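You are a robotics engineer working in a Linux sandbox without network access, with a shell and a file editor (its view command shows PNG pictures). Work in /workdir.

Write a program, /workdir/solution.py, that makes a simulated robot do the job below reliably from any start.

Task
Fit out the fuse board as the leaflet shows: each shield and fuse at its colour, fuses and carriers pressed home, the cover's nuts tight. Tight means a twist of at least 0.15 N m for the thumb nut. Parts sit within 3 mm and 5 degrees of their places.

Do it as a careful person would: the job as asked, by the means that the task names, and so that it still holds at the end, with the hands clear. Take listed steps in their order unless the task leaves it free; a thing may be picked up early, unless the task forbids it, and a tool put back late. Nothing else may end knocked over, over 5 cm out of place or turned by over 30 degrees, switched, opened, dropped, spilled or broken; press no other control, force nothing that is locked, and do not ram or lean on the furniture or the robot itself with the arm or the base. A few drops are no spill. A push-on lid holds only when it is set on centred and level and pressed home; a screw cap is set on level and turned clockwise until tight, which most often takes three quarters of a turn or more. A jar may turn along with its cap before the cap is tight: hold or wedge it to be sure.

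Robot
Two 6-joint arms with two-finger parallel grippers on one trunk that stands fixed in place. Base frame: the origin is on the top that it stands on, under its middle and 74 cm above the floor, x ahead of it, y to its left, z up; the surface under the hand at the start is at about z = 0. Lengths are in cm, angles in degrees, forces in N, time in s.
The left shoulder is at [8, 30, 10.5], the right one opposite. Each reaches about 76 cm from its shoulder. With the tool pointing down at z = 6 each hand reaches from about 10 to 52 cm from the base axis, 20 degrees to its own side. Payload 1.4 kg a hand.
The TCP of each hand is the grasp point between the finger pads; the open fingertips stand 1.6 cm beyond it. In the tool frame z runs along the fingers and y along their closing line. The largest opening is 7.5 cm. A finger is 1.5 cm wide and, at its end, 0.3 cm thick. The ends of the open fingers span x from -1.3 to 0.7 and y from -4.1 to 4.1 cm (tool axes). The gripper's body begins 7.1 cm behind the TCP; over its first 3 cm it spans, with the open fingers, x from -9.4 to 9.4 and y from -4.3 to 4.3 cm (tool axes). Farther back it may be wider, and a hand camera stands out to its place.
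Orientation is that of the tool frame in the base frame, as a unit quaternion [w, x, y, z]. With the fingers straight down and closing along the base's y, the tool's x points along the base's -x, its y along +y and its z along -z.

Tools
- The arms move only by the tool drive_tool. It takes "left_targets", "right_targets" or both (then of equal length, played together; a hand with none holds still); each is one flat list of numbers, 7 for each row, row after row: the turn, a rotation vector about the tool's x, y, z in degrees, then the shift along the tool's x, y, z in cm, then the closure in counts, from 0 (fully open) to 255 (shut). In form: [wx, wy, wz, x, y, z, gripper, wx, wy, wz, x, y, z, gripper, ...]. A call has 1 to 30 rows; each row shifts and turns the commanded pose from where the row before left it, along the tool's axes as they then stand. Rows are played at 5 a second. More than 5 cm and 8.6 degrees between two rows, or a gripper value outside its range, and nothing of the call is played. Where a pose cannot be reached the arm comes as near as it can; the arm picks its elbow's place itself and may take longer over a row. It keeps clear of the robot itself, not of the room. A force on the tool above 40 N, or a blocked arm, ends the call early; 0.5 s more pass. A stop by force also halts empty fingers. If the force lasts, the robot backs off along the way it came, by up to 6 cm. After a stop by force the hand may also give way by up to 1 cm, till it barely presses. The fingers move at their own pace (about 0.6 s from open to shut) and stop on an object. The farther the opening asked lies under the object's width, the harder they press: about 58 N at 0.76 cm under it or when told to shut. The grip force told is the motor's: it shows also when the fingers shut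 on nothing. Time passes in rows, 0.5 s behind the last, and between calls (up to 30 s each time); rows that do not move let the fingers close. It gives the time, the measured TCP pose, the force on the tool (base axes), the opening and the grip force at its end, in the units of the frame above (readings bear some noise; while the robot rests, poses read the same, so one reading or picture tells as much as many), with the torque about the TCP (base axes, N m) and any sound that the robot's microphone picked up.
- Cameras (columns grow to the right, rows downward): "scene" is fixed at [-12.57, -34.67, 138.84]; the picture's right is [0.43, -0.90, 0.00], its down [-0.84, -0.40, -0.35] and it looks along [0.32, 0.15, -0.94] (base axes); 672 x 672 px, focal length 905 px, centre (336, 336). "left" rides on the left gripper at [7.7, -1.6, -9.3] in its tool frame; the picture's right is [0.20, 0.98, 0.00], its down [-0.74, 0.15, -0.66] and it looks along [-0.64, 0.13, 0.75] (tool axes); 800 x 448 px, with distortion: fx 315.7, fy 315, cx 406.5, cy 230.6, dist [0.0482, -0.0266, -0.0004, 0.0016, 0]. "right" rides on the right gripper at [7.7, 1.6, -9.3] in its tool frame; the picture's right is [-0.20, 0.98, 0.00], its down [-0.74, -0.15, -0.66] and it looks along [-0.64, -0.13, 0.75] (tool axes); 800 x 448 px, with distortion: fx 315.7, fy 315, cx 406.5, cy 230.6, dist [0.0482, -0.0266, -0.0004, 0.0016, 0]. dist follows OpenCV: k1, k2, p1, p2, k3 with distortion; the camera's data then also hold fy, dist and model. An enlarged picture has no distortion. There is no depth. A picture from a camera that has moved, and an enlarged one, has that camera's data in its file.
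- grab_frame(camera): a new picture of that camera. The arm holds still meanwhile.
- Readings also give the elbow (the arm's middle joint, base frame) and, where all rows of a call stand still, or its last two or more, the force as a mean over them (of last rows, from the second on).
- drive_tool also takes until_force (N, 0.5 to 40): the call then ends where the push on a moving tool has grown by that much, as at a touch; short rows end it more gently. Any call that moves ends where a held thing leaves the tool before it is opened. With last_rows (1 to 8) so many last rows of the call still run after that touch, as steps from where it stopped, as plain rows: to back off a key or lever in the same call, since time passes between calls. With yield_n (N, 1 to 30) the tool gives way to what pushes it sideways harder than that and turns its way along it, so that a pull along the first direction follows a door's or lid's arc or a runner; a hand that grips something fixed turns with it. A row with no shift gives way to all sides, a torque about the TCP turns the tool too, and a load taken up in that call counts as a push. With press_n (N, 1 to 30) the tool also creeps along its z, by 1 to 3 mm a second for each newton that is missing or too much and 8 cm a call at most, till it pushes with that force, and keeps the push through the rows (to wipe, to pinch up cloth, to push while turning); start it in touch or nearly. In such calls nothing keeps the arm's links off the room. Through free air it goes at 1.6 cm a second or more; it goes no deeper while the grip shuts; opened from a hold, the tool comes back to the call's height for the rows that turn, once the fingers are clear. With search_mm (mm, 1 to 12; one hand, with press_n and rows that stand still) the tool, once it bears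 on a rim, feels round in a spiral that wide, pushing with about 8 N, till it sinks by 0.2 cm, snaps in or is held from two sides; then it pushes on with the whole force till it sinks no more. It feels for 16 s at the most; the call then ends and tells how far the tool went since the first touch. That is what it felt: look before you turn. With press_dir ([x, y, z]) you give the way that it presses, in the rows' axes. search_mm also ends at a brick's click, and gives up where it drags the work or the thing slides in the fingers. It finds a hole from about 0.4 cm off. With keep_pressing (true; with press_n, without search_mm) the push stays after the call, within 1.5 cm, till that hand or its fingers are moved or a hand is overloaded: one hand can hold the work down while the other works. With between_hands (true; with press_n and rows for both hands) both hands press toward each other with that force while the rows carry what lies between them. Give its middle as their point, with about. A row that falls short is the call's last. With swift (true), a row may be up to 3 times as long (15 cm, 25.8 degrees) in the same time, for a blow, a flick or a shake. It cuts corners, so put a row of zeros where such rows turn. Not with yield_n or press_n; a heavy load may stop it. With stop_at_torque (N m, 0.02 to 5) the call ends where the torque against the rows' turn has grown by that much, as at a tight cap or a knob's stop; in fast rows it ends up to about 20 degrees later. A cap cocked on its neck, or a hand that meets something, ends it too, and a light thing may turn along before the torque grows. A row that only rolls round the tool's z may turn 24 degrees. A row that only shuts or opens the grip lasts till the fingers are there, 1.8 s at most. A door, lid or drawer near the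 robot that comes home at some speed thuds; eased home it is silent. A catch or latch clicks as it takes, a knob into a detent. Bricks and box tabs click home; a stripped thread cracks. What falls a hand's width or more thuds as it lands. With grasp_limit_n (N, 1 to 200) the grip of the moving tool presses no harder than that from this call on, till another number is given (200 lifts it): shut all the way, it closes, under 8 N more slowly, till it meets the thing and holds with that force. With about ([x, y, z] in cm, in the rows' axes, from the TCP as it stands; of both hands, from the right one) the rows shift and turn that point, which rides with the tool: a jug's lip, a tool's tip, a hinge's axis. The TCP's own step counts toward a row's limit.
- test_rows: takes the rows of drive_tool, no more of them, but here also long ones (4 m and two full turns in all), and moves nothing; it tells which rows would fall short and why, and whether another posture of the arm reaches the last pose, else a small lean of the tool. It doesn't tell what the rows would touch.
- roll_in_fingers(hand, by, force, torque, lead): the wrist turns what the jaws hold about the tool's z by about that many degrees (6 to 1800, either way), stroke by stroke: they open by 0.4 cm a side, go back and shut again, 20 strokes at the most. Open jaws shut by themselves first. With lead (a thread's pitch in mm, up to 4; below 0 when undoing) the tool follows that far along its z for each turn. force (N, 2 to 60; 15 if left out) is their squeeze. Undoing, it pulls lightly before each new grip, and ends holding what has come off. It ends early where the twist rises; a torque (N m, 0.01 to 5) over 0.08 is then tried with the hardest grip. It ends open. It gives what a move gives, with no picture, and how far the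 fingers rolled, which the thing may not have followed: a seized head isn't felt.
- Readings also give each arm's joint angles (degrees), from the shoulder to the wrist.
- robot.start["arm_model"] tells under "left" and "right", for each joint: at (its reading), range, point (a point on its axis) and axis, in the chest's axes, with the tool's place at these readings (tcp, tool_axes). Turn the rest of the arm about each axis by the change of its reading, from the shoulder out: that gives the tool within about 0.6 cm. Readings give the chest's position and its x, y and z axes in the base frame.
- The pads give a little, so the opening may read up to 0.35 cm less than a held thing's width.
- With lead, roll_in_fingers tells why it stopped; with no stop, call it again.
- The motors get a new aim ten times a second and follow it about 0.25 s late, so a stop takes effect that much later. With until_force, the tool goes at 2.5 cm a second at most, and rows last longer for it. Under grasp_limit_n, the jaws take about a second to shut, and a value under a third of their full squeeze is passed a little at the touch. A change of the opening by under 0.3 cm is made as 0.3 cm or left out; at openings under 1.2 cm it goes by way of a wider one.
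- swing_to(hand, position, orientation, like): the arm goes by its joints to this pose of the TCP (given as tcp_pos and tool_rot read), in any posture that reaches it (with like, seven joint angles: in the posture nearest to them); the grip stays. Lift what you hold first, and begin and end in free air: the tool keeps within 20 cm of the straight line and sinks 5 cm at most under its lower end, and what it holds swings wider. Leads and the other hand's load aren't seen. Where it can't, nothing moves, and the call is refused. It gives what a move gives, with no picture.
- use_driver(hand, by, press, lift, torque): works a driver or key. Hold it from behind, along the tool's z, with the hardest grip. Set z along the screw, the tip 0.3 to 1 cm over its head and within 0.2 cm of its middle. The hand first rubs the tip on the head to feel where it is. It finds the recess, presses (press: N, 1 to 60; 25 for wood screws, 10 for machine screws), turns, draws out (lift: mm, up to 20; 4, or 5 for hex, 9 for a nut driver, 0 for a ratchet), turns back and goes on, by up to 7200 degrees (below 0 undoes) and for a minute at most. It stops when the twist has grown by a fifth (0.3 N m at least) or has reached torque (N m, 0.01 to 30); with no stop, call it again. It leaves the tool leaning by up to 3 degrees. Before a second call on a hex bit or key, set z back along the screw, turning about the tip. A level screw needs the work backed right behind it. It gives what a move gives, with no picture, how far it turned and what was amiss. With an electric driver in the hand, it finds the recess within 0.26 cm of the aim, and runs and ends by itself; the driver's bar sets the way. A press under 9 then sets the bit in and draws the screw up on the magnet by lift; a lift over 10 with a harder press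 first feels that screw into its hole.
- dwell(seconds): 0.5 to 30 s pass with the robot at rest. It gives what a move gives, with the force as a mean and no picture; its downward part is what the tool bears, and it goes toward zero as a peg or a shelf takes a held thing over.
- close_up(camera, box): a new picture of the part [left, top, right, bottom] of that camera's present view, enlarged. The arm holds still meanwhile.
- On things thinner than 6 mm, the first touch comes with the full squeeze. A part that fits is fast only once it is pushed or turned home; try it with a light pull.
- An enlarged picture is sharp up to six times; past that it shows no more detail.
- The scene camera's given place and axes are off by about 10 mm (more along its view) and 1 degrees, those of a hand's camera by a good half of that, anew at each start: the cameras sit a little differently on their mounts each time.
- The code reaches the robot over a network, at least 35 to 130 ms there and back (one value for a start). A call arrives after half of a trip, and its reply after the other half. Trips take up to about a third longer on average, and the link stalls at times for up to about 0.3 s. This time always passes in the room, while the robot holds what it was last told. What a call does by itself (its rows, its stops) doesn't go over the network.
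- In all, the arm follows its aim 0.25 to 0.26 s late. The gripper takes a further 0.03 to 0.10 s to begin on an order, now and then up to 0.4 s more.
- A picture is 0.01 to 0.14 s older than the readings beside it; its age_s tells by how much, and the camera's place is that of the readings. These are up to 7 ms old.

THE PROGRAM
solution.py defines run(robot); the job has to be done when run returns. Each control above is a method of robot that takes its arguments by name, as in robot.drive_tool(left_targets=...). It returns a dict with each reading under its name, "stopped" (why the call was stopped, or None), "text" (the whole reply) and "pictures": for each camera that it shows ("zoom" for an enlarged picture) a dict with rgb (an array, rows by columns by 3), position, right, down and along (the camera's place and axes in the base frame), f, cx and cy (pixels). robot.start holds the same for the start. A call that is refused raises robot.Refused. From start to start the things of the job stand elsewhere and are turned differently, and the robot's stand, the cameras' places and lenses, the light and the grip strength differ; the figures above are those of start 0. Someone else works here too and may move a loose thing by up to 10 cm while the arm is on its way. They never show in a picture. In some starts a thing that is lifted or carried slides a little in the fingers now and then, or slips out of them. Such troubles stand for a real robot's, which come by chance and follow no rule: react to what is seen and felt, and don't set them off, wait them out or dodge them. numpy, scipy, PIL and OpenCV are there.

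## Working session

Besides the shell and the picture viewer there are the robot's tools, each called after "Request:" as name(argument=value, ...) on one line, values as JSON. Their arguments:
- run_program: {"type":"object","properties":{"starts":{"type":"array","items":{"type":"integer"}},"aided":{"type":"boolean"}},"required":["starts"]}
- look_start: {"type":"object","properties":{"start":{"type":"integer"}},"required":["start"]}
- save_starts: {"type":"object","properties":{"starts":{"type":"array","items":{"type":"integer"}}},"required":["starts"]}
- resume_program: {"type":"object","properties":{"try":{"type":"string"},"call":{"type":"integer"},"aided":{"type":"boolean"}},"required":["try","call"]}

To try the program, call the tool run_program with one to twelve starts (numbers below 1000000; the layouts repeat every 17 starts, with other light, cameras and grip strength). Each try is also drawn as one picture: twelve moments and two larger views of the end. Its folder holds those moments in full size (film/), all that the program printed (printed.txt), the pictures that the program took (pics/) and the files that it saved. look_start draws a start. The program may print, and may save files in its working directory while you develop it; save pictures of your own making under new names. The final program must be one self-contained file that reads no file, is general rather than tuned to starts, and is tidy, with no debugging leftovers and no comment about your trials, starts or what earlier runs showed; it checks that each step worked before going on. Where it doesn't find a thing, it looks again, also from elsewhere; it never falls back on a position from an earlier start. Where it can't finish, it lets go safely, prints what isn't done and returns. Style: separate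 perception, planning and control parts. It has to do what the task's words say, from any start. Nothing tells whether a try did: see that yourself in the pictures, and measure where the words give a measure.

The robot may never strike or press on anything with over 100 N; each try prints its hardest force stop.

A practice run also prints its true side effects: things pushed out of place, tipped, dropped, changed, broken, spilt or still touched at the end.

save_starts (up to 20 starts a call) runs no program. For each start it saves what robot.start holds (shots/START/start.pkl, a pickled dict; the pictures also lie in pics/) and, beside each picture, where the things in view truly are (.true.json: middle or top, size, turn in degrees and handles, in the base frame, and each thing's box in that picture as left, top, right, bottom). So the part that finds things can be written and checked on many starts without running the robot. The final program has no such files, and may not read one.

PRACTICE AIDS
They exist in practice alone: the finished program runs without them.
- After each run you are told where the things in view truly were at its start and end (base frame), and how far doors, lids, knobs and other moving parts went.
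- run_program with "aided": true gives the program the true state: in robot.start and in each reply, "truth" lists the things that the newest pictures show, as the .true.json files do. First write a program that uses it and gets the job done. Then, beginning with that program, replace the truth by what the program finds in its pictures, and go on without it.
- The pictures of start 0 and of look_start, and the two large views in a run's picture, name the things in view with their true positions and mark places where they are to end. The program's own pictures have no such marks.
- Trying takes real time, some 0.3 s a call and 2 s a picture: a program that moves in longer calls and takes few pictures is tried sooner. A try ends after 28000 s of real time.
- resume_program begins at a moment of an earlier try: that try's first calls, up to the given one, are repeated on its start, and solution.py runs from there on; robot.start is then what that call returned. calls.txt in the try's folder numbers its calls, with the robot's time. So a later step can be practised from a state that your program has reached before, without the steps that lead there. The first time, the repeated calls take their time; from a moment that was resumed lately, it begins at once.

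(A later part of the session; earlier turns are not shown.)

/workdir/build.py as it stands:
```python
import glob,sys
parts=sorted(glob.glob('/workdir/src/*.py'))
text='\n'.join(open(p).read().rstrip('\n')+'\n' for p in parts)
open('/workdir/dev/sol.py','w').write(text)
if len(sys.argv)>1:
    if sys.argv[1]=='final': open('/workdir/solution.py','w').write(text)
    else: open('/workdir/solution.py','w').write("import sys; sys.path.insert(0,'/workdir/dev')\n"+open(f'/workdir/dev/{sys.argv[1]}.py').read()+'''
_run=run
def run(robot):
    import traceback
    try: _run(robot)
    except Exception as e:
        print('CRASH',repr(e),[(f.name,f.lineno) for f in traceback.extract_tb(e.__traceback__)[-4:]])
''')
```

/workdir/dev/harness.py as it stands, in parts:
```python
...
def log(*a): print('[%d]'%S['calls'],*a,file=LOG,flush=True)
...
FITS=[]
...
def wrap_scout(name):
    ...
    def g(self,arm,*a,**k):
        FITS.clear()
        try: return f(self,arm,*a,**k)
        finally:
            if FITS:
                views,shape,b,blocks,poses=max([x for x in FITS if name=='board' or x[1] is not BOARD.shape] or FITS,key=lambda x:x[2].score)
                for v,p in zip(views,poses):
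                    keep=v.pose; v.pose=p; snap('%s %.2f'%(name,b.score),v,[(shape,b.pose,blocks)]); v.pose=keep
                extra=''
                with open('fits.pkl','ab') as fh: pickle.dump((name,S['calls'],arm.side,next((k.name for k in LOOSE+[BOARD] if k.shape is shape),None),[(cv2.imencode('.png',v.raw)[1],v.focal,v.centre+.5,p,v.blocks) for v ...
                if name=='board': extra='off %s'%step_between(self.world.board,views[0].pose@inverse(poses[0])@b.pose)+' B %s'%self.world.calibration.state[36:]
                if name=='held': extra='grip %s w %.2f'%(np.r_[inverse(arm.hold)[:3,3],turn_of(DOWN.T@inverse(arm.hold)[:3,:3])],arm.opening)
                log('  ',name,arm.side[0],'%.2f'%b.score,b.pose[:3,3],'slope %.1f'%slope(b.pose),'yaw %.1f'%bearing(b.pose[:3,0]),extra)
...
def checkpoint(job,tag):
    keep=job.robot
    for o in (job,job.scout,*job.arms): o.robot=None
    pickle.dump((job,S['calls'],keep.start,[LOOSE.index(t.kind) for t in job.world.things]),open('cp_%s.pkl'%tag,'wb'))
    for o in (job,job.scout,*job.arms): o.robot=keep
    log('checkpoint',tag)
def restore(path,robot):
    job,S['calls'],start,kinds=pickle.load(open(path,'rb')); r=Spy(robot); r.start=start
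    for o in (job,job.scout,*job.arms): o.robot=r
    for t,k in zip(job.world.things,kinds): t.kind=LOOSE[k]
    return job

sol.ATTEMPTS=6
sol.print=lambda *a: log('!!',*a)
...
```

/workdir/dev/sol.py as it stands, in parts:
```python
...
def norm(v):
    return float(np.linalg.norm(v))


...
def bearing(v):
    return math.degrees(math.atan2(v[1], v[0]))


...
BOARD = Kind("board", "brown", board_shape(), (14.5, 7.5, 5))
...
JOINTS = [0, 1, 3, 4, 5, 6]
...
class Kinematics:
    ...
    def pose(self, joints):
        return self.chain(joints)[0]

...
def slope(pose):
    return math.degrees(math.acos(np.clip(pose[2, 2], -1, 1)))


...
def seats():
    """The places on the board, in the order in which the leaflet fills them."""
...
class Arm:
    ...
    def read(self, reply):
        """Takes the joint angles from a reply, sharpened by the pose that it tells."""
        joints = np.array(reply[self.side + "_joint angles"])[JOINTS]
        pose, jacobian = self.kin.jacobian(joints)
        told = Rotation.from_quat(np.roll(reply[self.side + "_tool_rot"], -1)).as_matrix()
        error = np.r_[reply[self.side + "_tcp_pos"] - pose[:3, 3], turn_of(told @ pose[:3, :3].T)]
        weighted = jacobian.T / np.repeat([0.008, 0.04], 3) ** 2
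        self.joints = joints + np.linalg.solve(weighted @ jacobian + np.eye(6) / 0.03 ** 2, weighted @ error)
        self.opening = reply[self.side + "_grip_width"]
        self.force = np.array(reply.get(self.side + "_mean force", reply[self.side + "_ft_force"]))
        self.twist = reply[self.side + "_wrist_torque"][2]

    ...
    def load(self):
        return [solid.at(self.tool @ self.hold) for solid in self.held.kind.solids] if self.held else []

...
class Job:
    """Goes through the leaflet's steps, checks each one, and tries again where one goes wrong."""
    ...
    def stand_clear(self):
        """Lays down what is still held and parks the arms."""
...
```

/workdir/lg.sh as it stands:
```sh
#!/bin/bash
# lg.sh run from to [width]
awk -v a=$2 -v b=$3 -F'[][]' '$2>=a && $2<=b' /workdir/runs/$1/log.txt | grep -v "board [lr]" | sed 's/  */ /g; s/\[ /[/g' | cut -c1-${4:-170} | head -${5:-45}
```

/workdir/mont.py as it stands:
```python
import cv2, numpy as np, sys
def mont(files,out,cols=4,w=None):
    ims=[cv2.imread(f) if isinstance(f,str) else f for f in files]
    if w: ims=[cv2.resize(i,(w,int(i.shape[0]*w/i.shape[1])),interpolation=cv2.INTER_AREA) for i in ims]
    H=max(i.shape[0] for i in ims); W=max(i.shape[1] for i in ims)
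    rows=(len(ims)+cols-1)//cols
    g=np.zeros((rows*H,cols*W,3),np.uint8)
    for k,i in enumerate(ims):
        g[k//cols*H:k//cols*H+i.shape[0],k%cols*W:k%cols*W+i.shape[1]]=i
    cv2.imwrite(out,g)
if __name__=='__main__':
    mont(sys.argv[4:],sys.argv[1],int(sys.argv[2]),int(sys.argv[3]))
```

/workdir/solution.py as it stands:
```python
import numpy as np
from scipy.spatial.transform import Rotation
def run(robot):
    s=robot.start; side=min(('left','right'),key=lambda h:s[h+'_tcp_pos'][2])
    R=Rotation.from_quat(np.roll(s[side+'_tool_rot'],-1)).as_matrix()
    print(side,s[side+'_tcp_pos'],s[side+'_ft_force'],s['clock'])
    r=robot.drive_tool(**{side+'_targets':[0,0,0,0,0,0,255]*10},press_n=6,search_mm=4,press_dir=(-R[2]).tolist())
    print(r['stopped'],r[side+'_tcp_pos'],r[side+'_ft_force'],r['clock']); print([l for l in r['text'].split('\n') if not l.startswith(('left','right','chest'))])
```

```bash
cd /workdir && ls runs/046_start74/dbg | awk -F_ '$1>=515 && $1<=532' ; python3 mont.py v/a.png 2 700 $(ls runs/046_start74/dbg/* | awk -F/ '{split($4,a,"_"); if(a[1]>=521 && a[1]<=532) print}') ; ./lg.sh 046_start76 580 720 200 70
```

```text
0515_23_seated.jpg
0521_24_observe.jpg
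0522_25_thing.jpg
0523_26_thing.jpg
0525_27_thing.jpg
0526_28_thing.jpg
0530_29_observe.jpg
0531_30_thing.jpg
0532_31_thing.jpg
[581] seated l 0.91 [32.71 1.35 6.89] slope 5.4 yaw -92.7 
[581] >> seated blue fuse [0. -0.02 0.27 -5.4 0. -2.84] [([32.5, 1.7, 6.9], -87.0, 108, [6.3, 7.6])]
[589] press z 8.46 F [-0.04 1.07 22.35] w 0.0
[590] press z 8.40 F [0.01 1.75 26.34] w 0.0
[591] press z 8.73 F [-0.94 1.61 3.22] w 0.0
[596] seated l 0.86 [32.72 1.44 6.63] slope 4.9 yaw -92.5 
[596] >> seated blue fuse [0. -0.02 0.02 -4.85 0. -2.82] [([32.5, 1.7, 6.7], -90.0, 103, [6.1, 7.3])]
[596] checkpoint bluefuse
[596] == red fuse t 0
[600] choose red fuse [23.88 27.98 1.21] left cost 1.8 open 2.9 skew 0 lean 1 relay
[603] observe 0.2s 
[604] thing l 0.89 [22.03 19.47 1.11] slope 0.4 yaw 63.7 
[605] thing l 0.91 [24.09 27.9 0.87] slope 25.7 yaw 150.4 
[608] thing l 0.83 [22.05 19.42 1.19] slope 0.2 yaw 63.7 
[609] thing l 0.94 [24.1 27.88 1.04] slope 23.0 yaw 150.1 
[609] !! Trying again: the red fuse has gone
[611] observe 1.4s red fuse [24.1, 28.0, 1.0] 0.76
[612] observe 1.7s 
[613] observe 0.9s 
[614] observe 0.2s 
[617] choose red fuse [24.1 28.03 1.11] left cost 2.0 open 2.9 skew 0 lean 1 relay
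[620] observe 0.2s 
[621] thing l 0.88 [22.01 19.43 1.1 ] slope 0.4 yaw 63.5 
[622] thing l 0.88 [22.01 19.43 1.1 ] slope 0.4 yaw 63.5 
[625] thing l 0.85 [22.01 19.37 1.18] slope 0.3 yaw 63.6 
[626] thing l 0.93 [24.08 27.84 1.06] slope 22.8 yaw 150.3 
[626] !! Trying again: the red fuse has gone
[628] observe 3.7s red fuse [24.1, 27.9, 1.0] 0.79
[629] observe 2.7s 
[630] observe 2.1s 
[631] observe 0.2s 
[634] choose red fuse [24.06 27.93 1.03] left cost 2.5 open 2.9 skew 0 lean 2 relay
[637] observe 1.5s 
[638] thing l 0.88 [22.01 19.43 1.14] slope 0.4 yaw 63.5 
[639] thing l 0.91 [24.09 27.85 0.92] slope 26.4 yaw 149.7 
[642] thing l 0.83 [22.01 19.44 1.22] slope 0.3 yaw 63.7 
[643] thing l 0.95 [24.1 27.87 1.11] slope 22.5 yaw 150.3 
[643] !! Trying again: the red fuse has gone
[645] observe 2.4s red fuse [24.0, 28.0, 1.1] 0.79
[646] observe 2.0s 
[647] observe 2.3s 
[648] observe 0.2s 
[651] choose red fuse [24. 27.98 1.07] left cost 2.3 open 2.9 skew 0 lean 1 relay
[654] observe 0.4s 
[655] thing l 0.88 [22.05 19.43 1.13] slope 0.3 yaw 63.5 
[656] thing l 0.90 [24.13 27.92 1.09] slope 28.9 yaw 149.4 
[659] thing l 0.83 [22.02 19.48 1.23] slope 0.3 yaw 63.8 
[660] thing l 0.94 [24.11 27.89 1.11] slope 22.7 yaw 149.5 
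[660] !! Trying again: the red fuse has gone
[662] observe 2.2s red fuse [24.1, 27.9, 1.2] 0.88
[663] observe 2.0s 
[664] observe 2.0s 
[665] observe 0.2s 
[668] choose red fuse [24.04 27.96 1.18] left cost 1.4 open 2.9 skew 0 lean 1 relay
[671] observe 0.4s 
[672] thing l 0.88 [22.04 19.44 1.14] slope 0.2 yaw 63.6 
[673] thing l 0.91 [24.12 27.9 1.01] slope 27.7 yaw 149.7 
[676] thing l 0.82 [22.05 19.39 1.2 ] slope 0.1 yaw 63.6 
[677] thing l 0.93 [24.13 27.85 1.07] slope 22.7 yaw 150.1 
[677] !! Trying again: the red fuse has gone
[679] observe 1.8s red fuse [24.1, 28.0, 1.0] 0.79
[680] observe 2.0s 
[681] observe 1.1s 
[682] observe 0.2s 
[684] choose red fuse [24.08 27.97 0.99] left cost 1.9 open 2.9 skew 0 lean 0 relay
[687] observe 0.4s 
[688] thing l 0.83 [21.91 19.31 1.13] slope 0.8 yaw 63.6 
[689] thing l 0.90 [24.01 27.81 1.22] slope 26.3 yaw 150.7 
[691] thing l 0.85 [21.84 19.23 1.15] slope 0.7 yaw 63.6 
[692] thing l 0.89 [23.94 27.71 1.3 ] slope 26.9 yaw 150.7 
```

View /workdir/v/a.png

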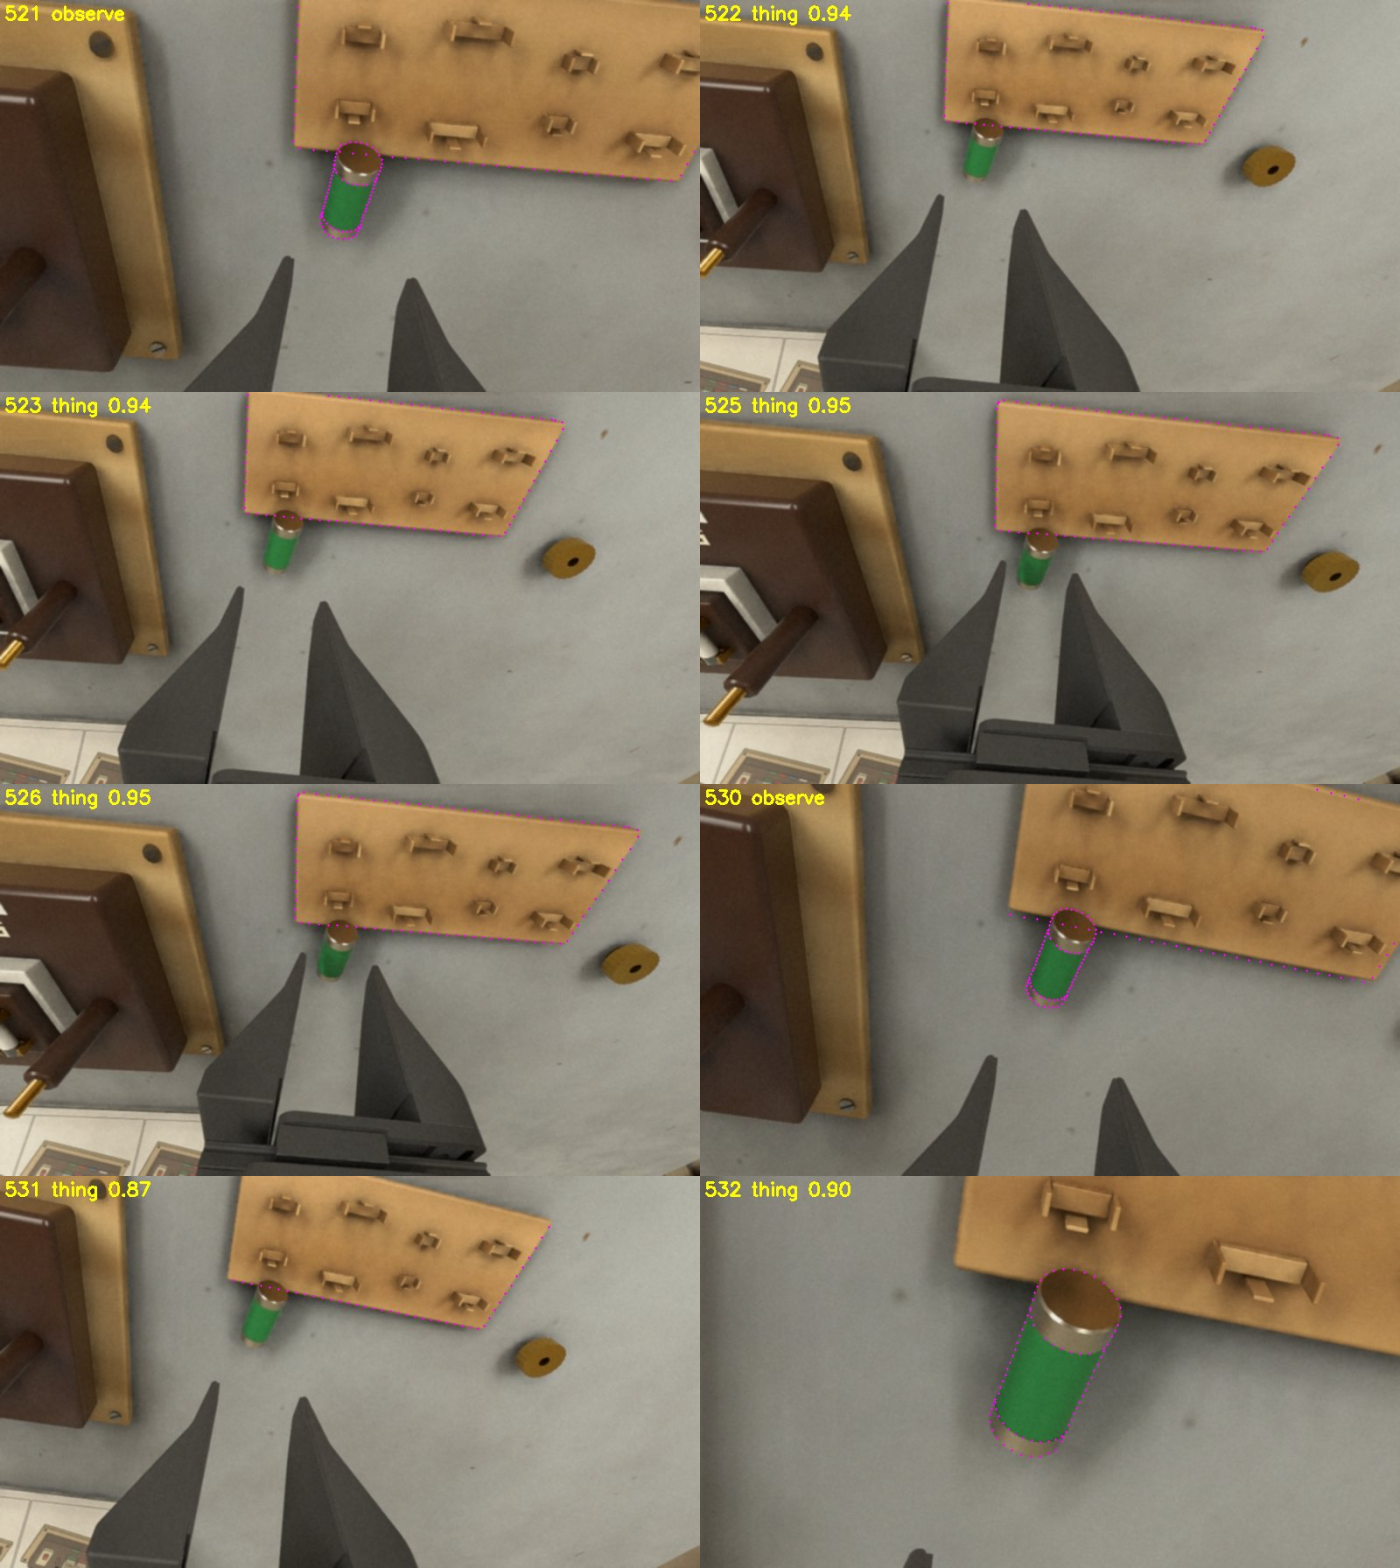

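```bash
cd /workdir && cat dev/e_8.py; cat dev/e_11.py; cat src/34_detect.py
```

```text
from harness import *
def run(robot):
    job=restore('/workdir/runs/028_start30/cp_cover.pkl',robot); W=job.world; S_=seats()
    for t in W.things:
        if t.kind is COVER: t.home[2,3]=8.3
        if t.kind is NUT: t.pose[2,3]=.7
    for seat in S_[13:]:
        log('==',seat.name); job.fill(seat); checkpoint(job,seat.name.replace(' ',''))
    job.stand_clear()
from harness import *
def run(robot):
    job=restore('/workdir/runs/038_start39/cp_survey.pkl',robot); W=job.world; arm=job.arms[1]; out=[]
    rest=W.loose(REST)[0]
    for dy,yaw,h in ((0,90,7),(0,0,7),(0,45,7),(3.6,0,5),(-3.6,0,5),(3.6,-90,6)):
        p=np.array([26,-5+dy,2+h]); g=arm.kin.solve(frame(p,tool_turn(yaw,0)))
        if arm.kin.margin(g)<3: log('no',dy,yaw); continue
        job.travel(arm,g); job.scout.thing(arm,rest,2)
        vs=[arm.look(1.3,rest.place)]+[arm.look(3.2,carry(rest.pose,(x,0,.5))) for x in (-5.4,-1.8,1.8,5.4)]
        for v in vs: snap('rest',v,[(REST.shape,rest.pose,())])
        out.append((rest.pose,[(cv2.imencode('.png',v.raw)[1],v.focal,v.centre+.5,v.pose,v.blocks) for v in vs]))
    pickle.dump(out,open('rest.pkl','wb'))

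CELL = 0.2
PLAN_HEIGHT = 0.9    # above what the things lie on
TABLE = ((0.0, 68.0), (-88.0, 88.0))
ALIKE = {"white": ["cream"], "brass": ["cream", "wood"]}


def ramp(value, low, high):
    return np.clip((value - low) / (high - low), 0, 1)


def stitch(whole, tiles):
    """One sharp view from a whole picture and from enlargements of its parts, given row by row."""
    count, size = len(tiles), whole["rgb"].shape[0]
    part, rows = size // count, []
    for j, row in enumerate(tiles):
        rows.append([])
        for i, tile in enumerate(row):
            small = cv2.resize(tile["rgb"], (part, part), interpolation=cv2.INTER_AREA) + 1.0
            ratio = (whole["rgb"][j * part:(j + 1) * part, i * part:(i + 1) * part] + 1.0) / small
            rows[-1].append(tile["rgb"] * np.median(ratio, axis=(0, 1)).astype(np.float32))
    first = tiles[0][0]
    rgb = np.vstack([np.hstack(row) for row in rows])
    return View(rgb, first["f"], (first["cx"], first["cy"]), camera_pose(first))


class Plan:
    """A view laid flat onto a level plane, with how much each cell of it shows of each colour."""

    def __init__(self, view, height, around=None, radius=None):
        self.view, self.height = view, height
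        limits = np.array(TABLE)
        if around is not None:
            limits = np.clip(np.array(around)[:2, None] + (-radius, radius), limits[:, :1] - 8, limits[:, 1:])
        self.xs, self.ys = (np.arange(low, high + CELL, CELL) for low, high in limits)
        points = np.stack(np.broadcast_arrays(self.xs[:, None], self.ys[None, :], height), axis=-1)
        local = view.local(points)
        pixels = view.project(local)
        self.shown = (local[..., 2] > 2) & ((pixels > 0) & (pixels < view.size - 1)).all(-1)
        log = view.sample(view.log, pixels)
        light, red, blue = log.mean(-1), log[..., 0] - log[..., 1], log[..., 2] - log[..., 1]
        grey = self.shown & (np.abs(red) < 0.22) & (np.abs(blue) < 0.25)
        if grey.sum() > 100:
            grey &= light > np.percentile(light[grey], 75) - 0.5
            red, blue = red - np.median(red[grey]), blue - np.median(blue[grey])
            grey &= np.hypot(red, blue) < 0.08
        lighter = light - self.surroundings(light, grey)
        self.colours = {
            "white": ramp(lighter, 0.05, 0.2) * ramp(np.hypot(red, blue), 0.2, 0.12),
            "blue": ramp(blue - red, 0.35, 0.6),
            "red": ramp(red, 0.55, 0.8),
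            "green": ramp(-red, 0.2, 0.4) * ramp(-blue, 0.0, 0.15),
            "cream": ramp(-blue, 0.07, 0.14) * ramp(-blue, 0.55, 0.45) * ramp(np.abs(red), 0.2, 0.13),
            "brass": ramp(-blue, 0.25, 0.55) * ramp(red, 0.55, 0.45) * ramp(red, -0.15, -0.05),
            "wood": ramp(-blue, 0.2, 0.35) * ramp(red, 0.1, 0.18) * ramp(red, 0.5, 0.4),
            "brown": ramp(red, 0.08, 0.2) * ramp(-lighter, 0.25, 0.5),
            "dark": ramp(-lighter, 0.2, 0.5) * ramp(red, 0.02, 0.1)}

    @staticmethod
    def surroundings(light, grey):
        """How light the bare table is round each cell."""
        weight = grey.astype(np.float32)
        mean = (light * weight).sum() / (weight.sum() + 1e-3)
        return (blur(light * weight, 3.0) + 0.02 * mean) / (blur(weight, 3.0) + 0.02)

    def should_show(self, thing, blocks):
        """Whether a thing's place and all round it show clearly."""
        corners = thing.place + grid((-1, 1), (-1, 1), [0]) * (thing.kind.half.max() + 1.5)
        within = (corners[:, :2] > (self.xs[0], self.ys[0])).all() and (corners[:, :2] < (self.xs[-1], self.ys[-1])).all()
        sharp = abs(thing.place[2] - self.height) < 2 and self.view.scale(thing.place) > 11
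        return within and sharp and self.view.shows(corners, blocks, 12).all()

    def spots(self, colour, size, least, most):
        """Places where a patch of the colour, about size cm across, stands out; the clearest first."""
        share = (self.colours[colour] * self.shown).astype(np.float32)
        response = blur(share, 0.35 * size) - blur(share, 0.9 * size)
        window = np.ones((2 * round(0.3 * size / CELL) + 1,) * 2, np.uint8)
        rows, columns = np.nonzero((response == cv2.dilate(response, window)) & (response > least))
        order = np.argsort(-response[rows, columns])[:most]
        return np.c_[self.xs[rows[order]], self.ys[columns[order]], np.full(len(order), self.height)]


def blur(image, size):
    """A plan blurred over size cm."""
    shrink = max(1, int(size / CELL / 3))
    small = cv2.resize(image, None, fx=1 / shrink, fy=1 / shrink, interpolation=cv2.INTER_AREA)
    small = cv2.GaussianBlur(small, (0, 0), size / CELL / shrink)
    return cv2.resize(small, image.shape[::-1], interpolation=cv2.INTER_CUBIC)


# How to seek each family: size of its patch of colour, least response, yaws to try, radius and grain of the scan,
# and the score that is enough.
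Search = namedtuple("Search", "size least yaws radius grain enough")
SEARCHES = {
    "board": Search(16, 0.08, range(-135, -44, 5), 6.0, 0.35, 0.33),
    "rest": Search(8, 0.08, range(0, 180, 8), 4.0, 0.3, 0.55),
    "cover": Search(12, 0.025, range(0, 180, 5), 5.0, 0.25, 0.55),
    "carrier": Search(4, 0.1, range(0, 180, 12), 1.5, 0.18, 0.65),
    "shield": Search(4.5, 0.05, range(0, 180, 12), 1.5, 0.15, 0.62),
    "nut": Search(2.2, 0.1, [0], 0.8, 0.12, 0.4),
    "fuse": Search(1.6, 0.04, range(0, 180, 15), 0.5, 0.1, 0.58)}
ROUGHLY_FLAT = spread_of(1, 1, 1, 3, 3, 10)
ANY_SLOPE = spread_of(1, 1, 1.2, 15, 1, 15)


def lying_poses(kind, spot):
    return [upright(spot, yaw) for yaw in SEARCHES[kind.family].yaws]


def leaning_poses(spot):
    return [frame(spot, turn(Z * yaw) @ turn(X * tilt)) for tilt, step in ((28, 24), (55, 30), (88, 360)) for yaw in range(0, 360, step)]


def vetted(view, kind, found):
    """A fit with its score cut if it is a fuse's and the colour isn't even along it, as on another's shiny cap."""
    if kind.family == "fuse":
        points = carry(found.pose, np.outer(np.linspace(-1, 1, 9), Y * (kind.half[1] - 0.62)))
        light = view.sample(view.log, view.pixels(points)[None])[0].mean(1)
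        if np.median(np.abs(light - np.median(light))) > 0.1:
            return found._replace(score=0.6 * found.score)
    return found


def best_of(fits):
    return max(fits, key=lambda found: found.score, default=Fit(np.eye(4), None, 0.0))


def spot_kind(view, kind, poses, radius, blocks, tries, grain):
    """The best fit of a kind of thing within radius of some poses, whichever way the light makes it look."""
    spread = ANY_SLOPE if kind.family == "fuse" else ROUGHLY_FLAT
    return vetted(view, kind, best_of(locate([view], shape, poses, radius, spread, blocks, tries, grain) for shape in kind.looks))


def identify(view, kind, spot, level, blocks):
    """The best fit of a kind of thing that lies near a spot, at about a level."""
    search, fuse = SEARCHES[kind.family], kind.family == "fuse"
    spot = spot * (1, 1, 0) if kind is BOARD else view.ground(view.pixels(spot), level + kind.height)
    found = spot_kind(view, kind, lying_poses(kind, spot), search.radius, blocks, 2, search.grain)
    if fuse and found.score < 0.75 and (kind.colour != "white" or view.scale(spot) > 18):
        poses = leaning_poses(spot + unit(view.eye - spot) * 0.6)
        found = best_of([found, spot_kind(view, kind, poses, search.radius, blocks, 3, search.grain)])
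    return found


def detect(plan, kind, blocks, taken=(), expected=()):
    """Fits of a kind of thing wherever its colour shows in a plan or it is expected, the best first.

    Blocks are bodies that hide it; taken are bodies whose colour is already accounted for.
    """
    search, view, fits = SEARCHES[kind.family], plan.view, []
    spots = plan.spots(kind.colour, search.size, search.least, 200)
    for spot in [*spots[view.shows(spots, list(blocks) + list(taken))][:kind.count + 7], *expected]:
        if all(norm(spot[:2] - found.pose[:2, 3]) > kind.half[:2].min() for found in fits):
            found = identify(view, kind, spot, plan.height - PLAN_HEIGHT, blocks)
            if found.score > search.enough:
                fits.append(found)
    fits.sort(key=lambda found: -found.score)
    return [found for k, found in enumerate(fits)
            if all(norm(found.pose[:2, 3] - other.pose[:2, 3]) > kind.half[:2].min() for other in fits[:k])]


def find_board(views, guess, doubt, blocks):
    """The board's fit in views from a hand, where the guess is about doubt cm off."""
    spread = spread_of(0.8, 0.8, 0.8, 2.5, 2.5, 2.5) * doubt ** 2
    found = fit(views, BOARD.shape, guess, spread, 0.3, blocks)
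    if found.score < 0.55 or doubt > 1:
        poses = [stepped(guess, (0, 0, z * doubt, 0, 0, yaw * doubt)) for z in (-1, -0.5, 0, 0.5, 1) for yaw in (-1.5, 0, 1.5)]
        found = max(found, locate(views, BOARD.shape, poses, 2 * doubt, spread, blocks, 5, 0.25), key=lambda each: each.score)
    nudges = [sign * np.array(nudge) for sign in (-1, 1) for nudge in
              ((0.7, 0, 0, 0, 0, 0), (1.5, 0, 0, 0, 0, 0), (0, 0.6, 0, 0, 0, 0), (0, 0, 1.2, 0, 0, 0), (0, 0, 0, 0, 3, 0), (0, 0, 0, 0, 0, 3))]
    return climb(views, BOARD.shape, found, nudges, spread, blocks, 0.82)


def sight_board(views):
    return best_of(found for view in views for found in detect(Plan(view, 3.5), BOARD, []))


def sight_leaflet(views, board):
    """The leaflet stands somewhere behind the board and faces the robot."""
    poses = [upright((58, board[1, 3] + aside, 0), yaw) for yaw in range(-120, -59, 4) for aside in (-20, 0, 20)]
    spread, blocks = spread_of(2, 2, 0.3, 1, 1, 4), BOARD.shape.bodies(board)
    return best_of(locate([view], LEAFLET.shape, poses, 13, spread, blocks, 4, 0.6) for view in views)
```

```bash
cd /workdir && cat src/30_vision.py src/20_shape.py | head -290
```

```text
# ======================================================================================
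# Perception
# ======================================================================================

Fit = namedtuple("Fit", "pose spread score")
Edges = namedtuple("Edges", "view points normals targets weights found")


def spread_of(*deviations):
    return np.diag(np.square(np.array(deviations, float)))


def camera_pose(picture):
    return frame(picture["position"], squared_up(np.column_stack([picture[k] for k in ("right", "down", "along")])))


class View:
    """A picture without distortion, with the place of its camera and the bodies that stand in its way."""

    def __init__(self, rgb, focal, centre, pose, blocks=()):
        self.smooth = cv2.GaussianBlur(rgb.astype(np.float32), (0, 0), 0.8)
        self.log = np.log(self.smooth + 8)
        self.size = np.array(rgb.shape[1::-1])
        self.focal, self.centre = focal, np.array(centre) - 0.5
        self.pose, self.blocks = pose, list(blocks)

    @property
    def eye(self):
        return self.pose[:3, 3]

    def local(self, points):
        return (np.asarray(points, float) - self.eye) @ self.pose[:3, :3]

    def project(self, local):
        return local[..., :2] * (self.focal / np.maximum(local[..., 2:], 1e-3)) + self.centre.astype(local.dtype)

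    def pixels(self, points):
        return self.project(self.local(points))

    def scale(self, point):
        """Pixels to a cm at a point."""
        return self.focal / max(self.local(point)[2], 2.0)

    def ground(self, pixel, height):
        """The point at a height that shows at a pixel; far away where the pixel looks above it."""
        ray = self.pose[:3, :3] @ np.r_[(pixel - self.centre) / self.focal, 1]
        return self.eye + ray * (height - self.eye[2]) / min(ray[2], -0.02)

    def shows(self, points, blocks=(), border=3):
        pixels = self.pixels(points)
        shown = ((pixels > border) & (pixels < self.size - 1 - border)).all(1) & (self.local(points)[:, 2] > 2)
        shown[shown] = ~hidden(self.blocks + list(blocks), self.eye, points[shown], 0.03)
        return shown

    def sample(self, image, pixels):
        pixels = pixels.astype(np.float32)
        return cv2.remap(image, pixels[..., 0], pixels[..., 1], cv2.INTER_LINEAR, borderMode=cv2.BORDER_REPLICATE)

    def contour(self, shape, pose, blocks=()):
        """The samples of a shape that show in this picture, in the shape's frame."""
        outline = shape.outline(carry(inverse(pose), self.eye))
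        shown = self.shows(carry(pose, outline.points), blocks)
        return Outline(*(column[shown] for column in outline))

    def rates(self, pose, points, normals):
        """Pixels that points of a thing move along normals with each shift and turn of the thing."""
        local = self.local(carry(pose, points))
        depth = local[:, 2:]
        rate = np.hstack([normals / depth, -dot(normals, local[:, :2])[:, None] / depth ** 2]) * self.focal
        rate = rate @ self.pose[:3, :3].T @ pose[:3, :3]
        return np.hstack([rate, np.radians(np.cross(points, rate))])


def find_edges(view, shape, pose, reach, blocks):
    """Looks across a shape's contour, reach pixels each way, for the edges of the picture."""
    index, points, outward = view.contour(shape, pose, blocks)
    if len(index) == 0:
        return None
    pixels = view.pixels(carry(pose, points))
    tangents = unit(view.pixels(carry(pose, points + 0.01 * shape.along[index])) - pixels)
    normals = tangents[:, ::-1] * (1, -1)
    normals *= np.where(dot(normals, view.pixels(carry(pose, points + 0.01 * outward)) - pixels) < 0, -1, 1)[:, None]
    offsets = np.arange(-reach - 1, reach + 2)
    lines = pixels[:, None] + normals[:, None] * offsets[:, None]
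    colours = sum(view.sample(view.smooth, lines + tangents[:, None] * side) for side in (-1.5, 0, 1.5)) / 3
    change, step, offsets = (colours[:, :-2] - colours[:, 2:]) / 2, shape.step[index], offsets[1:-1]
    strength = np.where(step.any(1)[:, None], dot(change, step[:, None]), np.linalg.norm(change, axis=2))
    shaded = (step.min(1) > 0.55)[:, None]    # in shade, white may be darker than what lies behind it
    strength = np.maximum(strength, -0.7 * strength * shaded)
    strength = np.maximum(strength, dot(change, (step - step.mean(1, keepdims=True))[:, None]))
    middle = strength[:, 1:-1]
    peaks = np.where((middle > strength[:, :-2]) & (middle >= strength[:, 2:]), middle, 0)
    best = np.argmax(np.sqrt(np.maximum(peaks, 0)) * np.exp(-0.5 * (offsets[1:-1] / reach) ** 2), axis=1)
    rows = np.arange(len(index))
    before, peak, after = (strength[rows, best + k] for k in range(3))
    shift = offsets[best + 1] + np.clip(0.5 * (before - after) / np.minimum(before - 2 * peak + after, -1e-6), -1, 1)
    found = peaks[rows, best] > 2.5
    return Edges(view, points, normals, pixels + normals * shift[:, None], shape.weight[index],
                 found * np.clip(peak / 8, 0, 1))


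def misses(edges, pose):
    return dot(edges.targets - edges.view.pixels(carry(pose, edges.points)), edges.normals)


def fit(views, shape, guess, spread, reach, blocks=(), start=None):
    """Lays a shape onto the edges in some pictures.

    The guess may be off as the covariance spread says; edges are sought within reach cm of it. The
    score is the share of the contour that an edge bears out.
    """
    pose, prior = guess if start is None else start, np.linalg.inv(spread)
    scales = [view.scale(pose[:3, 3]) for view in views]
    reaches = [reach]
    while reaches[-1] * max(scales) > 4:
        reaches.append(reaches[-1] * 0.6)
    for reach in reaches + reaches[-1:]:
        spans = [max(3, round(reach * scale)) for scale in scales]
        seen = [(find_edges(view, shape, pose, span, blocks), span) for view, span in zip(views, spans)]
        seen = [(edges, span) for edges, span in seen if edges]
        if not seen:
            return Fit(guess, spread, 0.0)
        for lap in range(4):
            matrix, pull = prior.copy(), -prior @ step_between(guess, pose)
            for edges, span in seen:
                miss, rates = misses(edges, pose), edges.view.rates(pose, edges.points, edges.normals)
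                slack = max(0.8, span * 0.5 * 0.6 ** lap)
                weights = edges.weights * edges.found / (1 + (miss / slack) ** 2) ** 2 / slack ** 2
                matrix += rates.T @ (rates * weights[:, None])
                pull += rates.T @ (weights * miss)
            pose = stepped(pose, np.linalg.solve(matrix, pull))
    agreed = total = 0
    for edges, _ in seen:
        close = np.abs(misses(edges, pose)) < max(1.0, 0.03 * edges.view.scale(pose[:3, 3]))
        agreed += edges.weights @ (close & (edges.found > 0))
        total += edges.weights.sum()
    step = step_between(guess, pose)
    likely = step @ prior @ step < 60
    return Fit(pose, np.linalg.inv(matrix), likely * agreed / (total + 3))


def scan(view, shape, poses, radius, blocks=(), grain=0.15, normal=Z):
    """Slides a shape from each pose over the plane with the given normal, within radius cm.

    Gives (contrast, pose) for the place where the colours inside and outside its contour differ most
    in the expected way, the best first.
    """
    results = []
    for pose in poses:
        index, points, outward = view.contour(shape, pose, blocks)
        known = shape.step[index].any(1)
        if known.sum() < 8:
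            continue
        index, points, outward = index[known], carry(pose, points[known]), outward[known] @ pose[:3, :3].T
        place = pose[:3, 3]
        gap = max(grain, 1.5 / view.scale(place))
        span = np.arange(-math.ceil(radius / gap / 1.2), math.ceil(radius / gap / 1.2) + 1) * gap * 1.2
        shifts = grid(span, span) @ circle(normal, 4)[:2]
        slides = (shifts @ view.pose[:3, :3]).astype(np.float32)[:, None]
        inner, outer = (view.sample(view.log, view.project(view.local(points + outward * side).astype(np.float32) + slides))
                        for side in (-gap, gap))
        weights = shape.weight[index]
        contrast = np.tanh(dot(inner - outer, shape.step[index]) / 0.25) @ weights / (weights.sum() + 6)
        best = np.argmax(contrast)
        results.append((contrast[best], shifted(pose, shifts[best])))
    return sorted(results, key=lambda result: -result[0])


def locate(views, shape, poses, radius, spread, blocks=(), tries=2, grain=0.15, normal=Z):
    """Scans the first picture from some poses and fits the shape at the best places."""
    fits = [fit(views, shape, pose, spread, 2 * grain, blocks)
            for contrast, pose in scan(views[0], shape, poses, radius, blocks, grain, normal)[:tries] if contrast > 0.2]
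    return max(fits, key=lambda found: found.score, default=Fit(poses[0], spread, 0.0))



def climb(views, shape, found, nudges, spread, blocks, good):
    """Fits anew from beside a fit, for as long as that does better and the score isn't good."""
    while found.score < good:
        fits = [fit(views, shape, stepped(found.pose, nudge), spread, 0.5, blocks) for nudge in nudges]
        best = max(fits, key=lambda each: each.score)
        if best.score < found.score + 0.02:
            break
        found = best
    return found

# ======================================================================================
# Models: the shapes of the things and of the hand, and the arm's kinematics
# ======================================================================================

ANY = (0, 0, 0)
EDGE, PAINT, FLANK = 0, 1, 2
Outline = namedtuple("Outline", "index points outward")


class Shape:
    """A thing as a camera sees it: samples along its edges, and the bodies that it is made of.

    A sample knows the normals of the two faces that meet in it, how round the edge is there, and
    which way the colour changes from the outside to the inside (ANY where that isn't known).
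    """

    def __init__(self):
        self.solids = []
        self.table = np.zeros((0, 18))

    def add(self, points, along, face, side, radius, style, step, weight=1.0):
        parts = [(along, 3), (face, 3), (side, 3), (unit(step), 3), (radius, 1), (style, 1), (weight, 1)]
        columns = [np.broadcast_to(np.asarray(value, float), (len(points), width)) for value, width in parts]
        self.table = np.vstack([self.table, np.hstack([points] + columns)])
        self.points, self.along, self.face, self.side, self.step = np.split(self.table[:, :15], 5, axis=1)
        self.radius, self.style, self.weight = self.table[:, 15:].T

    def edge(self, start, end, face, side, count, step, radius=0.0, style=EDGE, weight=1.0):
        along = unit(np.subtract(end, start))
        points = np.linspace(start + along * 0.1, end - along * 0.1, count)
        self.add(points, along, face, side, radius, style, step, weight)

    def patch(self, low, high, z, counts, step, facing=1):
        """A level rectangle that is painted on a face or, facing inward (-1), cut out of it."""
        for y, side in ((low[1], -Y), (high[1], Y)):
            self.edge((low[0], y, z), (high[0], y, z), Z, side * facing, counts[0], step, style=PAINT)
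        for x, side in ((low[0], -X), (high[0], X)):
            self.edge((x, low[1], z), (x, high[1], z), Z, side * facing, counts[1], step, style=PAINT)

    def box(self, low, high, counts, step, radius=0.0, foot=True, solid=True, weight=1.0):
        low, high = np.array(low, float), np.array(high, float)
        if solid:
            self.solids.append(Solid.box(low + 0.25 * radius, high - 0.25 * radius))
        half, axes = (high - low) / 2 - radius, np.eye(3)
        for k, first, second in itertools.product(range(3), (-1, 1), (-1, 1)):
            face, side = axes[(k + 1) % 3] * first, axes[(k + 2) % 3] * second
            if counts[k] and (foot or (face + side)[2] >= 0):
                middle, reach = (low + high) / 2 + (face + side) * half, axes[k] * half
                self.edge(middle - reach, middle + reach, face, side, counts[k], step, radius, EDGE, weight)

    def rim(self, centre, axis, size, count, step, radius=0.0, style=EDGE, facing=1, weight=1.0):
        spokes = circle(axis, count)
        points = centre + spokes * (size - radius * facing) - axis * radius
        self.add(points, np.cross(axis, spokes), axis, spokes * facing, radius, style, step, weight)

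    def band(self, centre, axis, size, count, step):
        """A line round a rod where its colour changes."""
        spokes = circle(axis, count)
        self.add(centre + spokes * size, np.cross(axis, spokes), spokes, axis, 0, PAINT, step)

    def rod(self, start, end, size, count, step, weight=1.0):
        self.edge(start, end, ANY, ANY, count, step, size, FLANK, weight)
        self.edge(end, start, ANY, ANY, count, step, size, FLANK, weight)
        self.solids.append(Solid.rod(start, end, size))

    def outline(self, eye):
        """The samples that show as a contour from an eye, given in the shape's own frame."""
        sight = unit(eye - self.points)
        on_face, on_side = dot(sight, self.face), dot(sight, self.side)
        outward = unit(np.cross(self.along, sight))
        lean = np.where(self.style == PAINT, dot(outward, self.side), dot(outward, self.face + self.side))
        outward *= np.where((self.style != FLANK) & (lean < 0), -1, 1)[:, None]
        back = sight - self.along * dot(sight, self.along)[:, None]
        share = np.clip(self.radius / norm(eye) / np.maximum(np.linalg.norm(back, axis=1), 0.05), 0, 0.9)[:, None]
        points = self.points + self.radius[:, None] * (outward * np.sqrt(1 - share ** 2) + unit(back) * share)
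        contour = (np.maximum(on_face, on_side) > 0.05) & (np.minimum(on_face, on_side) <= 0)
        index = np.flatnonzero(np.select([self.style == EDGE, self.style == PAINT], [contour, on_face > 0.1], True))
        index = index[~hidden(self.solids, eye, points[index] + outward[index] * 0.03, -0.02)]
        return Outline(index, points[index], outward[index])

    def bodies(self, pose):
        return [solid.at(pose) for solid in self.solids]
```

```bash
cd /workdir && python3 - <<'E'
import sys
sys.path.insert(0,'/workdir/dev'); from ed import *
sub('dev/harness.py',"""        FITS.clear()
        try: return f(self,arm,*a,**k)
        finally:
            if FITS:
                views,shape,b,blocks,poses=max([x for x in FITS if name=='board' or x[1] is not BOARD.shape] or FITS,key=lambda x:x[2].score)
""","""        FITS.clear()
        try: return f(self,arm,*a,**k)
        finally:
            if name=='thing': FITS[:]=[x for x in FITS if x[1] in a[0].kind.looks]
            if FITS:
                views,shape,b,blocks,poses=max([x for x in FITS if name=='board' or x[1] is not BOARD.shape] or FITS,key=lambda x:x[2].score)
""")
sub('dev/harness.py',"""                if name=='held':""","""                if name=='thing': extra='%s -> %s %.0f %.0f %.2f'%(a[0].kind.name,a[0].place,slope(a[0].pose),bearing(a[0].pose[:3,0]),a[0].score)
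                if name=='held':""")
E
cat > dev/e_res.py <<'E'
from harness import *
import json
_fill=Job.fill
def fill(self,seat):
    log('==',seat.name); _fill(self,seat); checkpoint(self,seat.name.replace(' ',''))
Job.fill=fill
def run(robot):
    for path,count in json.load(open('/workdir/dev/res.json')):
        job,calls,start,kinds=pickle.load(open(path,'rb'))
        if all(norm(np.array(robot.start[a.side+'_joint angles'])[JOINTS]-a.joints)<0.5 for a in job.arms): break
    else: raise Exception('no checkpoint')
    job=restore(path,robot)
    todo=[s for s in seats() if s.name not in job.world.filled][:count]
    try:
        for seat in todo: job.fill(seat)
    except Setback as e: log('!! Stopped',e)
    job.stand_clear()
    L=open('log.txt').read().split('\n'); import builtins
    builtins.print([l for l in L if '!!' in l][-8:])
E
cat > res.sh <<'E'
#!/bin/bash
# res.sh run:cp:count ...
python3 - "$@" <<'P'
import sys,json
L=[a.split(':') for a in sys.argv[1:]]
json.dump([('/workdir/runs/%s/cp_%s.pkl'%(r,c),int(n)) for r,c,n in L],open('/workdir/dev/res.json','w'))
for r,c,n in L: print(r,[l.strip() for l in open('/workdir/runs/%s/log.txt'%r) if l.strip().endswith('checkpoint '+c)])
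P
python3 build.py e_res
E
chmod +x res.sh; ./res.sh 046_start74:redfuse:1 046_start76:bluefuse:1; sed -i 's/^sol.ATTEMPTS=6/sol.ATTEMPTS=2/' dev/harness.py; head -3 runs/046_start74/calls.txt; wc -l runs/046_start74/calls.txt; head -3 runs/046_start74/log.txt
```

```text
046_start74 ['[515] checkpoint redfuse']
046_start76 ['[596] checkpoint bluefuse']
1 0.8 s swing_to
2 4.8 s drive_tool
3 5.8 s drive_tool
597 runs/046_start74/calls.txt
[44]    board r 0.89 [ 32.75 -10.67  -0.42] slope 0.8 yaw -93.6 off [ 0.   -0.   -0.   -0.   -0.01 -0.  ] B [ 32.39 -10.25 -93.15]
[46]    board r 0.79 [ 32.78 -10.2   -0.13] slope 0.3 yaw -93.1 off [ 0.    0.03 -0.05  0.04 -0.07  0.04] B [ 32.13  -9.98 -90.06]
[48]    board r 0.94 [31.97 -9.91  0.1 ] slope 0.4 yaw -90.1 off [-0.01 -0.04  0.05 -0.08  0.15 -0.03] B [ 31.95 -10.11 -89.72]
```

Request:
resume_program(try="046_start74", call=515, aided=true)

```text
start 74: the program ran to its end; ended at 602 s after 27 calls; force stops 0; side effects: none; picture: runs/051_start74/film.png
truly, at the start (base frame, cm): white fuse shield middle [50.1, 15.2, 0.5], turned -68.0 degrees; blue fuse shield middle [44.6, 1.8, 0.5], turned -57.0 degrees; red fuse shield middle [48.4, 21.8, 0.5], turned -75.0 degrees; green fuse shield middle [37.2, 11.3, 0.5], turned -101.0 degrees; fuse cover middle [36.7, -43.3, 2.6], turned 91.0 degrees; white cartridge fuse middle [14.0, -1.4, 0.3], turned -25.0 degrees; blue cartridge fuse middle [21.0, -4.9, 0.5], turned -61.0 degrees; red cartridge fuse middle [31.1, 14.2, 0.6], turned 95.0 degrees; green cartridge fuse middle [30.2, 9.7, 1.4], turned -96.0 degrees; fuse carrier middle [19.4, -11.3, 1.6], turned 149.0 degrees; fuse carrier middle [20.9, -35.2, 1.6], turned 37.0 degrees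; fuse carrier middle [12.7, -48.5, 1.6], turned 27.0 degrees; thumb nut middle [29.7, 27.1, 0.7], turned 83.0 degrees; thumb nut middle [17.2, 30.2, 0.7], turned -15.0 degrees; fuse rest middle [26.0, 15.0, 1.2], turned -90.0 degrees; fuse board leaflet middle [59.5, -16.8, 13.3], turned -90.0 degrees
truly, at the end (base frame, cm): white fuse shield middle [32.5, -4.9, 4.7], turned -90.0 degrees; blue fuse shield middle [32.5, -8.3, 4.7], turned -90.0 degrees; red fuse shield middle [32.5, -11.6, 4.7], turned -90.0 degrees; green fuse shield middle [32.4, -15.1, 4.7], turned -90.0 degrees; fuse cover middle [36.7, -43.3, 2.6], turned 91.0 degrees; white cartridge fuse middle [32.5, -4.9, 6.5], turned 90.0 degrees; blue cartridge fuse middle [32.5, -8.3, 6.7], turned -90.0 degrees; red cartridge fuse middle [32.5, -11.7, 6.8], turned 90.0 degrees; green cartridge fuse middle [30.2, 9.7, 1.4], turned -96.0 degrees; fuse carrier middle [19.4, -11.3, 1.6], turned 149.0 degrees; fuse carrier middle [20.9, -35.2, 1.6], turned 37.0 degrees; fuse carrier middle [27.4, -43.0, 1.6], turned -35.0 degrees; fuse carrier middle [12.7, -48.5, 1.6], turned 27.0 degrees; thumb nut middle [29.7, 27.1, 0.7], turned 83.0 degrees; thumb nut middle [17.2, 30.2, 0.7], turned -15.0 degrees; fuse rest middle [26.0, 15.0, 1.2], turned -90.0 degrees
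["[526] !! Trying again: the left arm can't reach along a line", '[540] !! Trying again: the green fuse has gone', "[540] !! Stopped the green fuse couldn't be fitted"]
```

Request:
resume_program(try="046_start76", call=596, aided=true)

```text
start 76: the program ran to its end; ended at 717 s after 53 calls; force stops 0; side effects: none; picture: runs/052_start76/film.png
truly, at the start (base frame, cm): white fuse shield middle [37.3, 28.9, 0.5], turned -93.0 degrees; blue fuse shield middle [34.8, 17.7, 0.5], turned -4.0 degrees; red fuse shield middle [48.9, 38.5, 0.5], turned 80.0 degrees; green fuse shield middle [44.0, 24.8, 0.5], turned -176.0 degrees; fuse cover middle [30.5, -33.4, 2.6], turned -88.0 degrees; white cartridge fuse middle [18.2, 32.3, 0.3], turned -171.0 degrees; blue cartridge fuse middle [16.4, 13.0, 1.1], turned -45.0 degrees; red cartridge fuse middle [24.0, 28.3, 1.2], turned -30.0 degrees; green cartridge fuse middle [32.3, 23.5, 0.8], turned -107.0 degrees; fuse carrier middle [18.9, -11.2, 1.6], turned -116.0 degrees; fuse carrier middle [21.2, -18.1, 1.6], turned 180.0 degrees; fuse carrier middle [22.1, -36.4, 1.6], turned -126.0 degrees; fuse carrier middle [14.5, -45.6, 1.6], turned -7.0 degrees; thumb nut middle [33.6, 51.0, 0.7], turned 85.0 degrees; fuse rest middle [21.8, 19.7, 1.2], turned -117.0 degrees; fuse board leaflet middle [57.4, -3.7, 13.3], turned -82.0 degrees
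truly, at the end (base frame, cm): white fuse shield middle [32.5, 5.1, 4.7], turned 90.0 degrees; blue fuse shield middle [32.5, 1.8, 4.7], turned -90.0 degrees; red fuse shield middle [32.4, -1.8, 4.7], turned -90.0 degrees; green fuse shield middle [32.5, -5.0, 4.7], turned 90.0 degrees; fuse cover middle [30.5, -33.4, 2.6], turned -88.0 degrees; white cartridge fuse middle [32.4, 5.1, 6.5], turned -90.0 degrees; blue cartridge fuse middle [32.5, 1.7, 6.7], turned -90.0 degrees; red cartridge fuse middle [19.8, 0.6, 0.6], turned 180.0 degrees; green cartridge fuse middle [32.3, 23.5, 0.8], turned -107.0 degrees; fuse carrier middle [18.9, -11.2, 1.6], turned -116.0 degrees; fuse carrier middle [21.2, -18.1, 1.6], turned 180.0 degrees; fuse carrier middle [22.1, -36.4, 1.6], turned -126.0 degrees; thumb nut middle [33.6, 51.0, 0.7], turned 85.0 degrees; thumb nut middle [14.0, 35.6, 0.7], turned 23.0 degrees; fuse rest middle [21.8, 19.7, 1.2], turned -117.0 degrees
['[609] !! Trying again: the red fuse has gone', "[645] !! Stopped the red fuse couldn't be fitted"]
```

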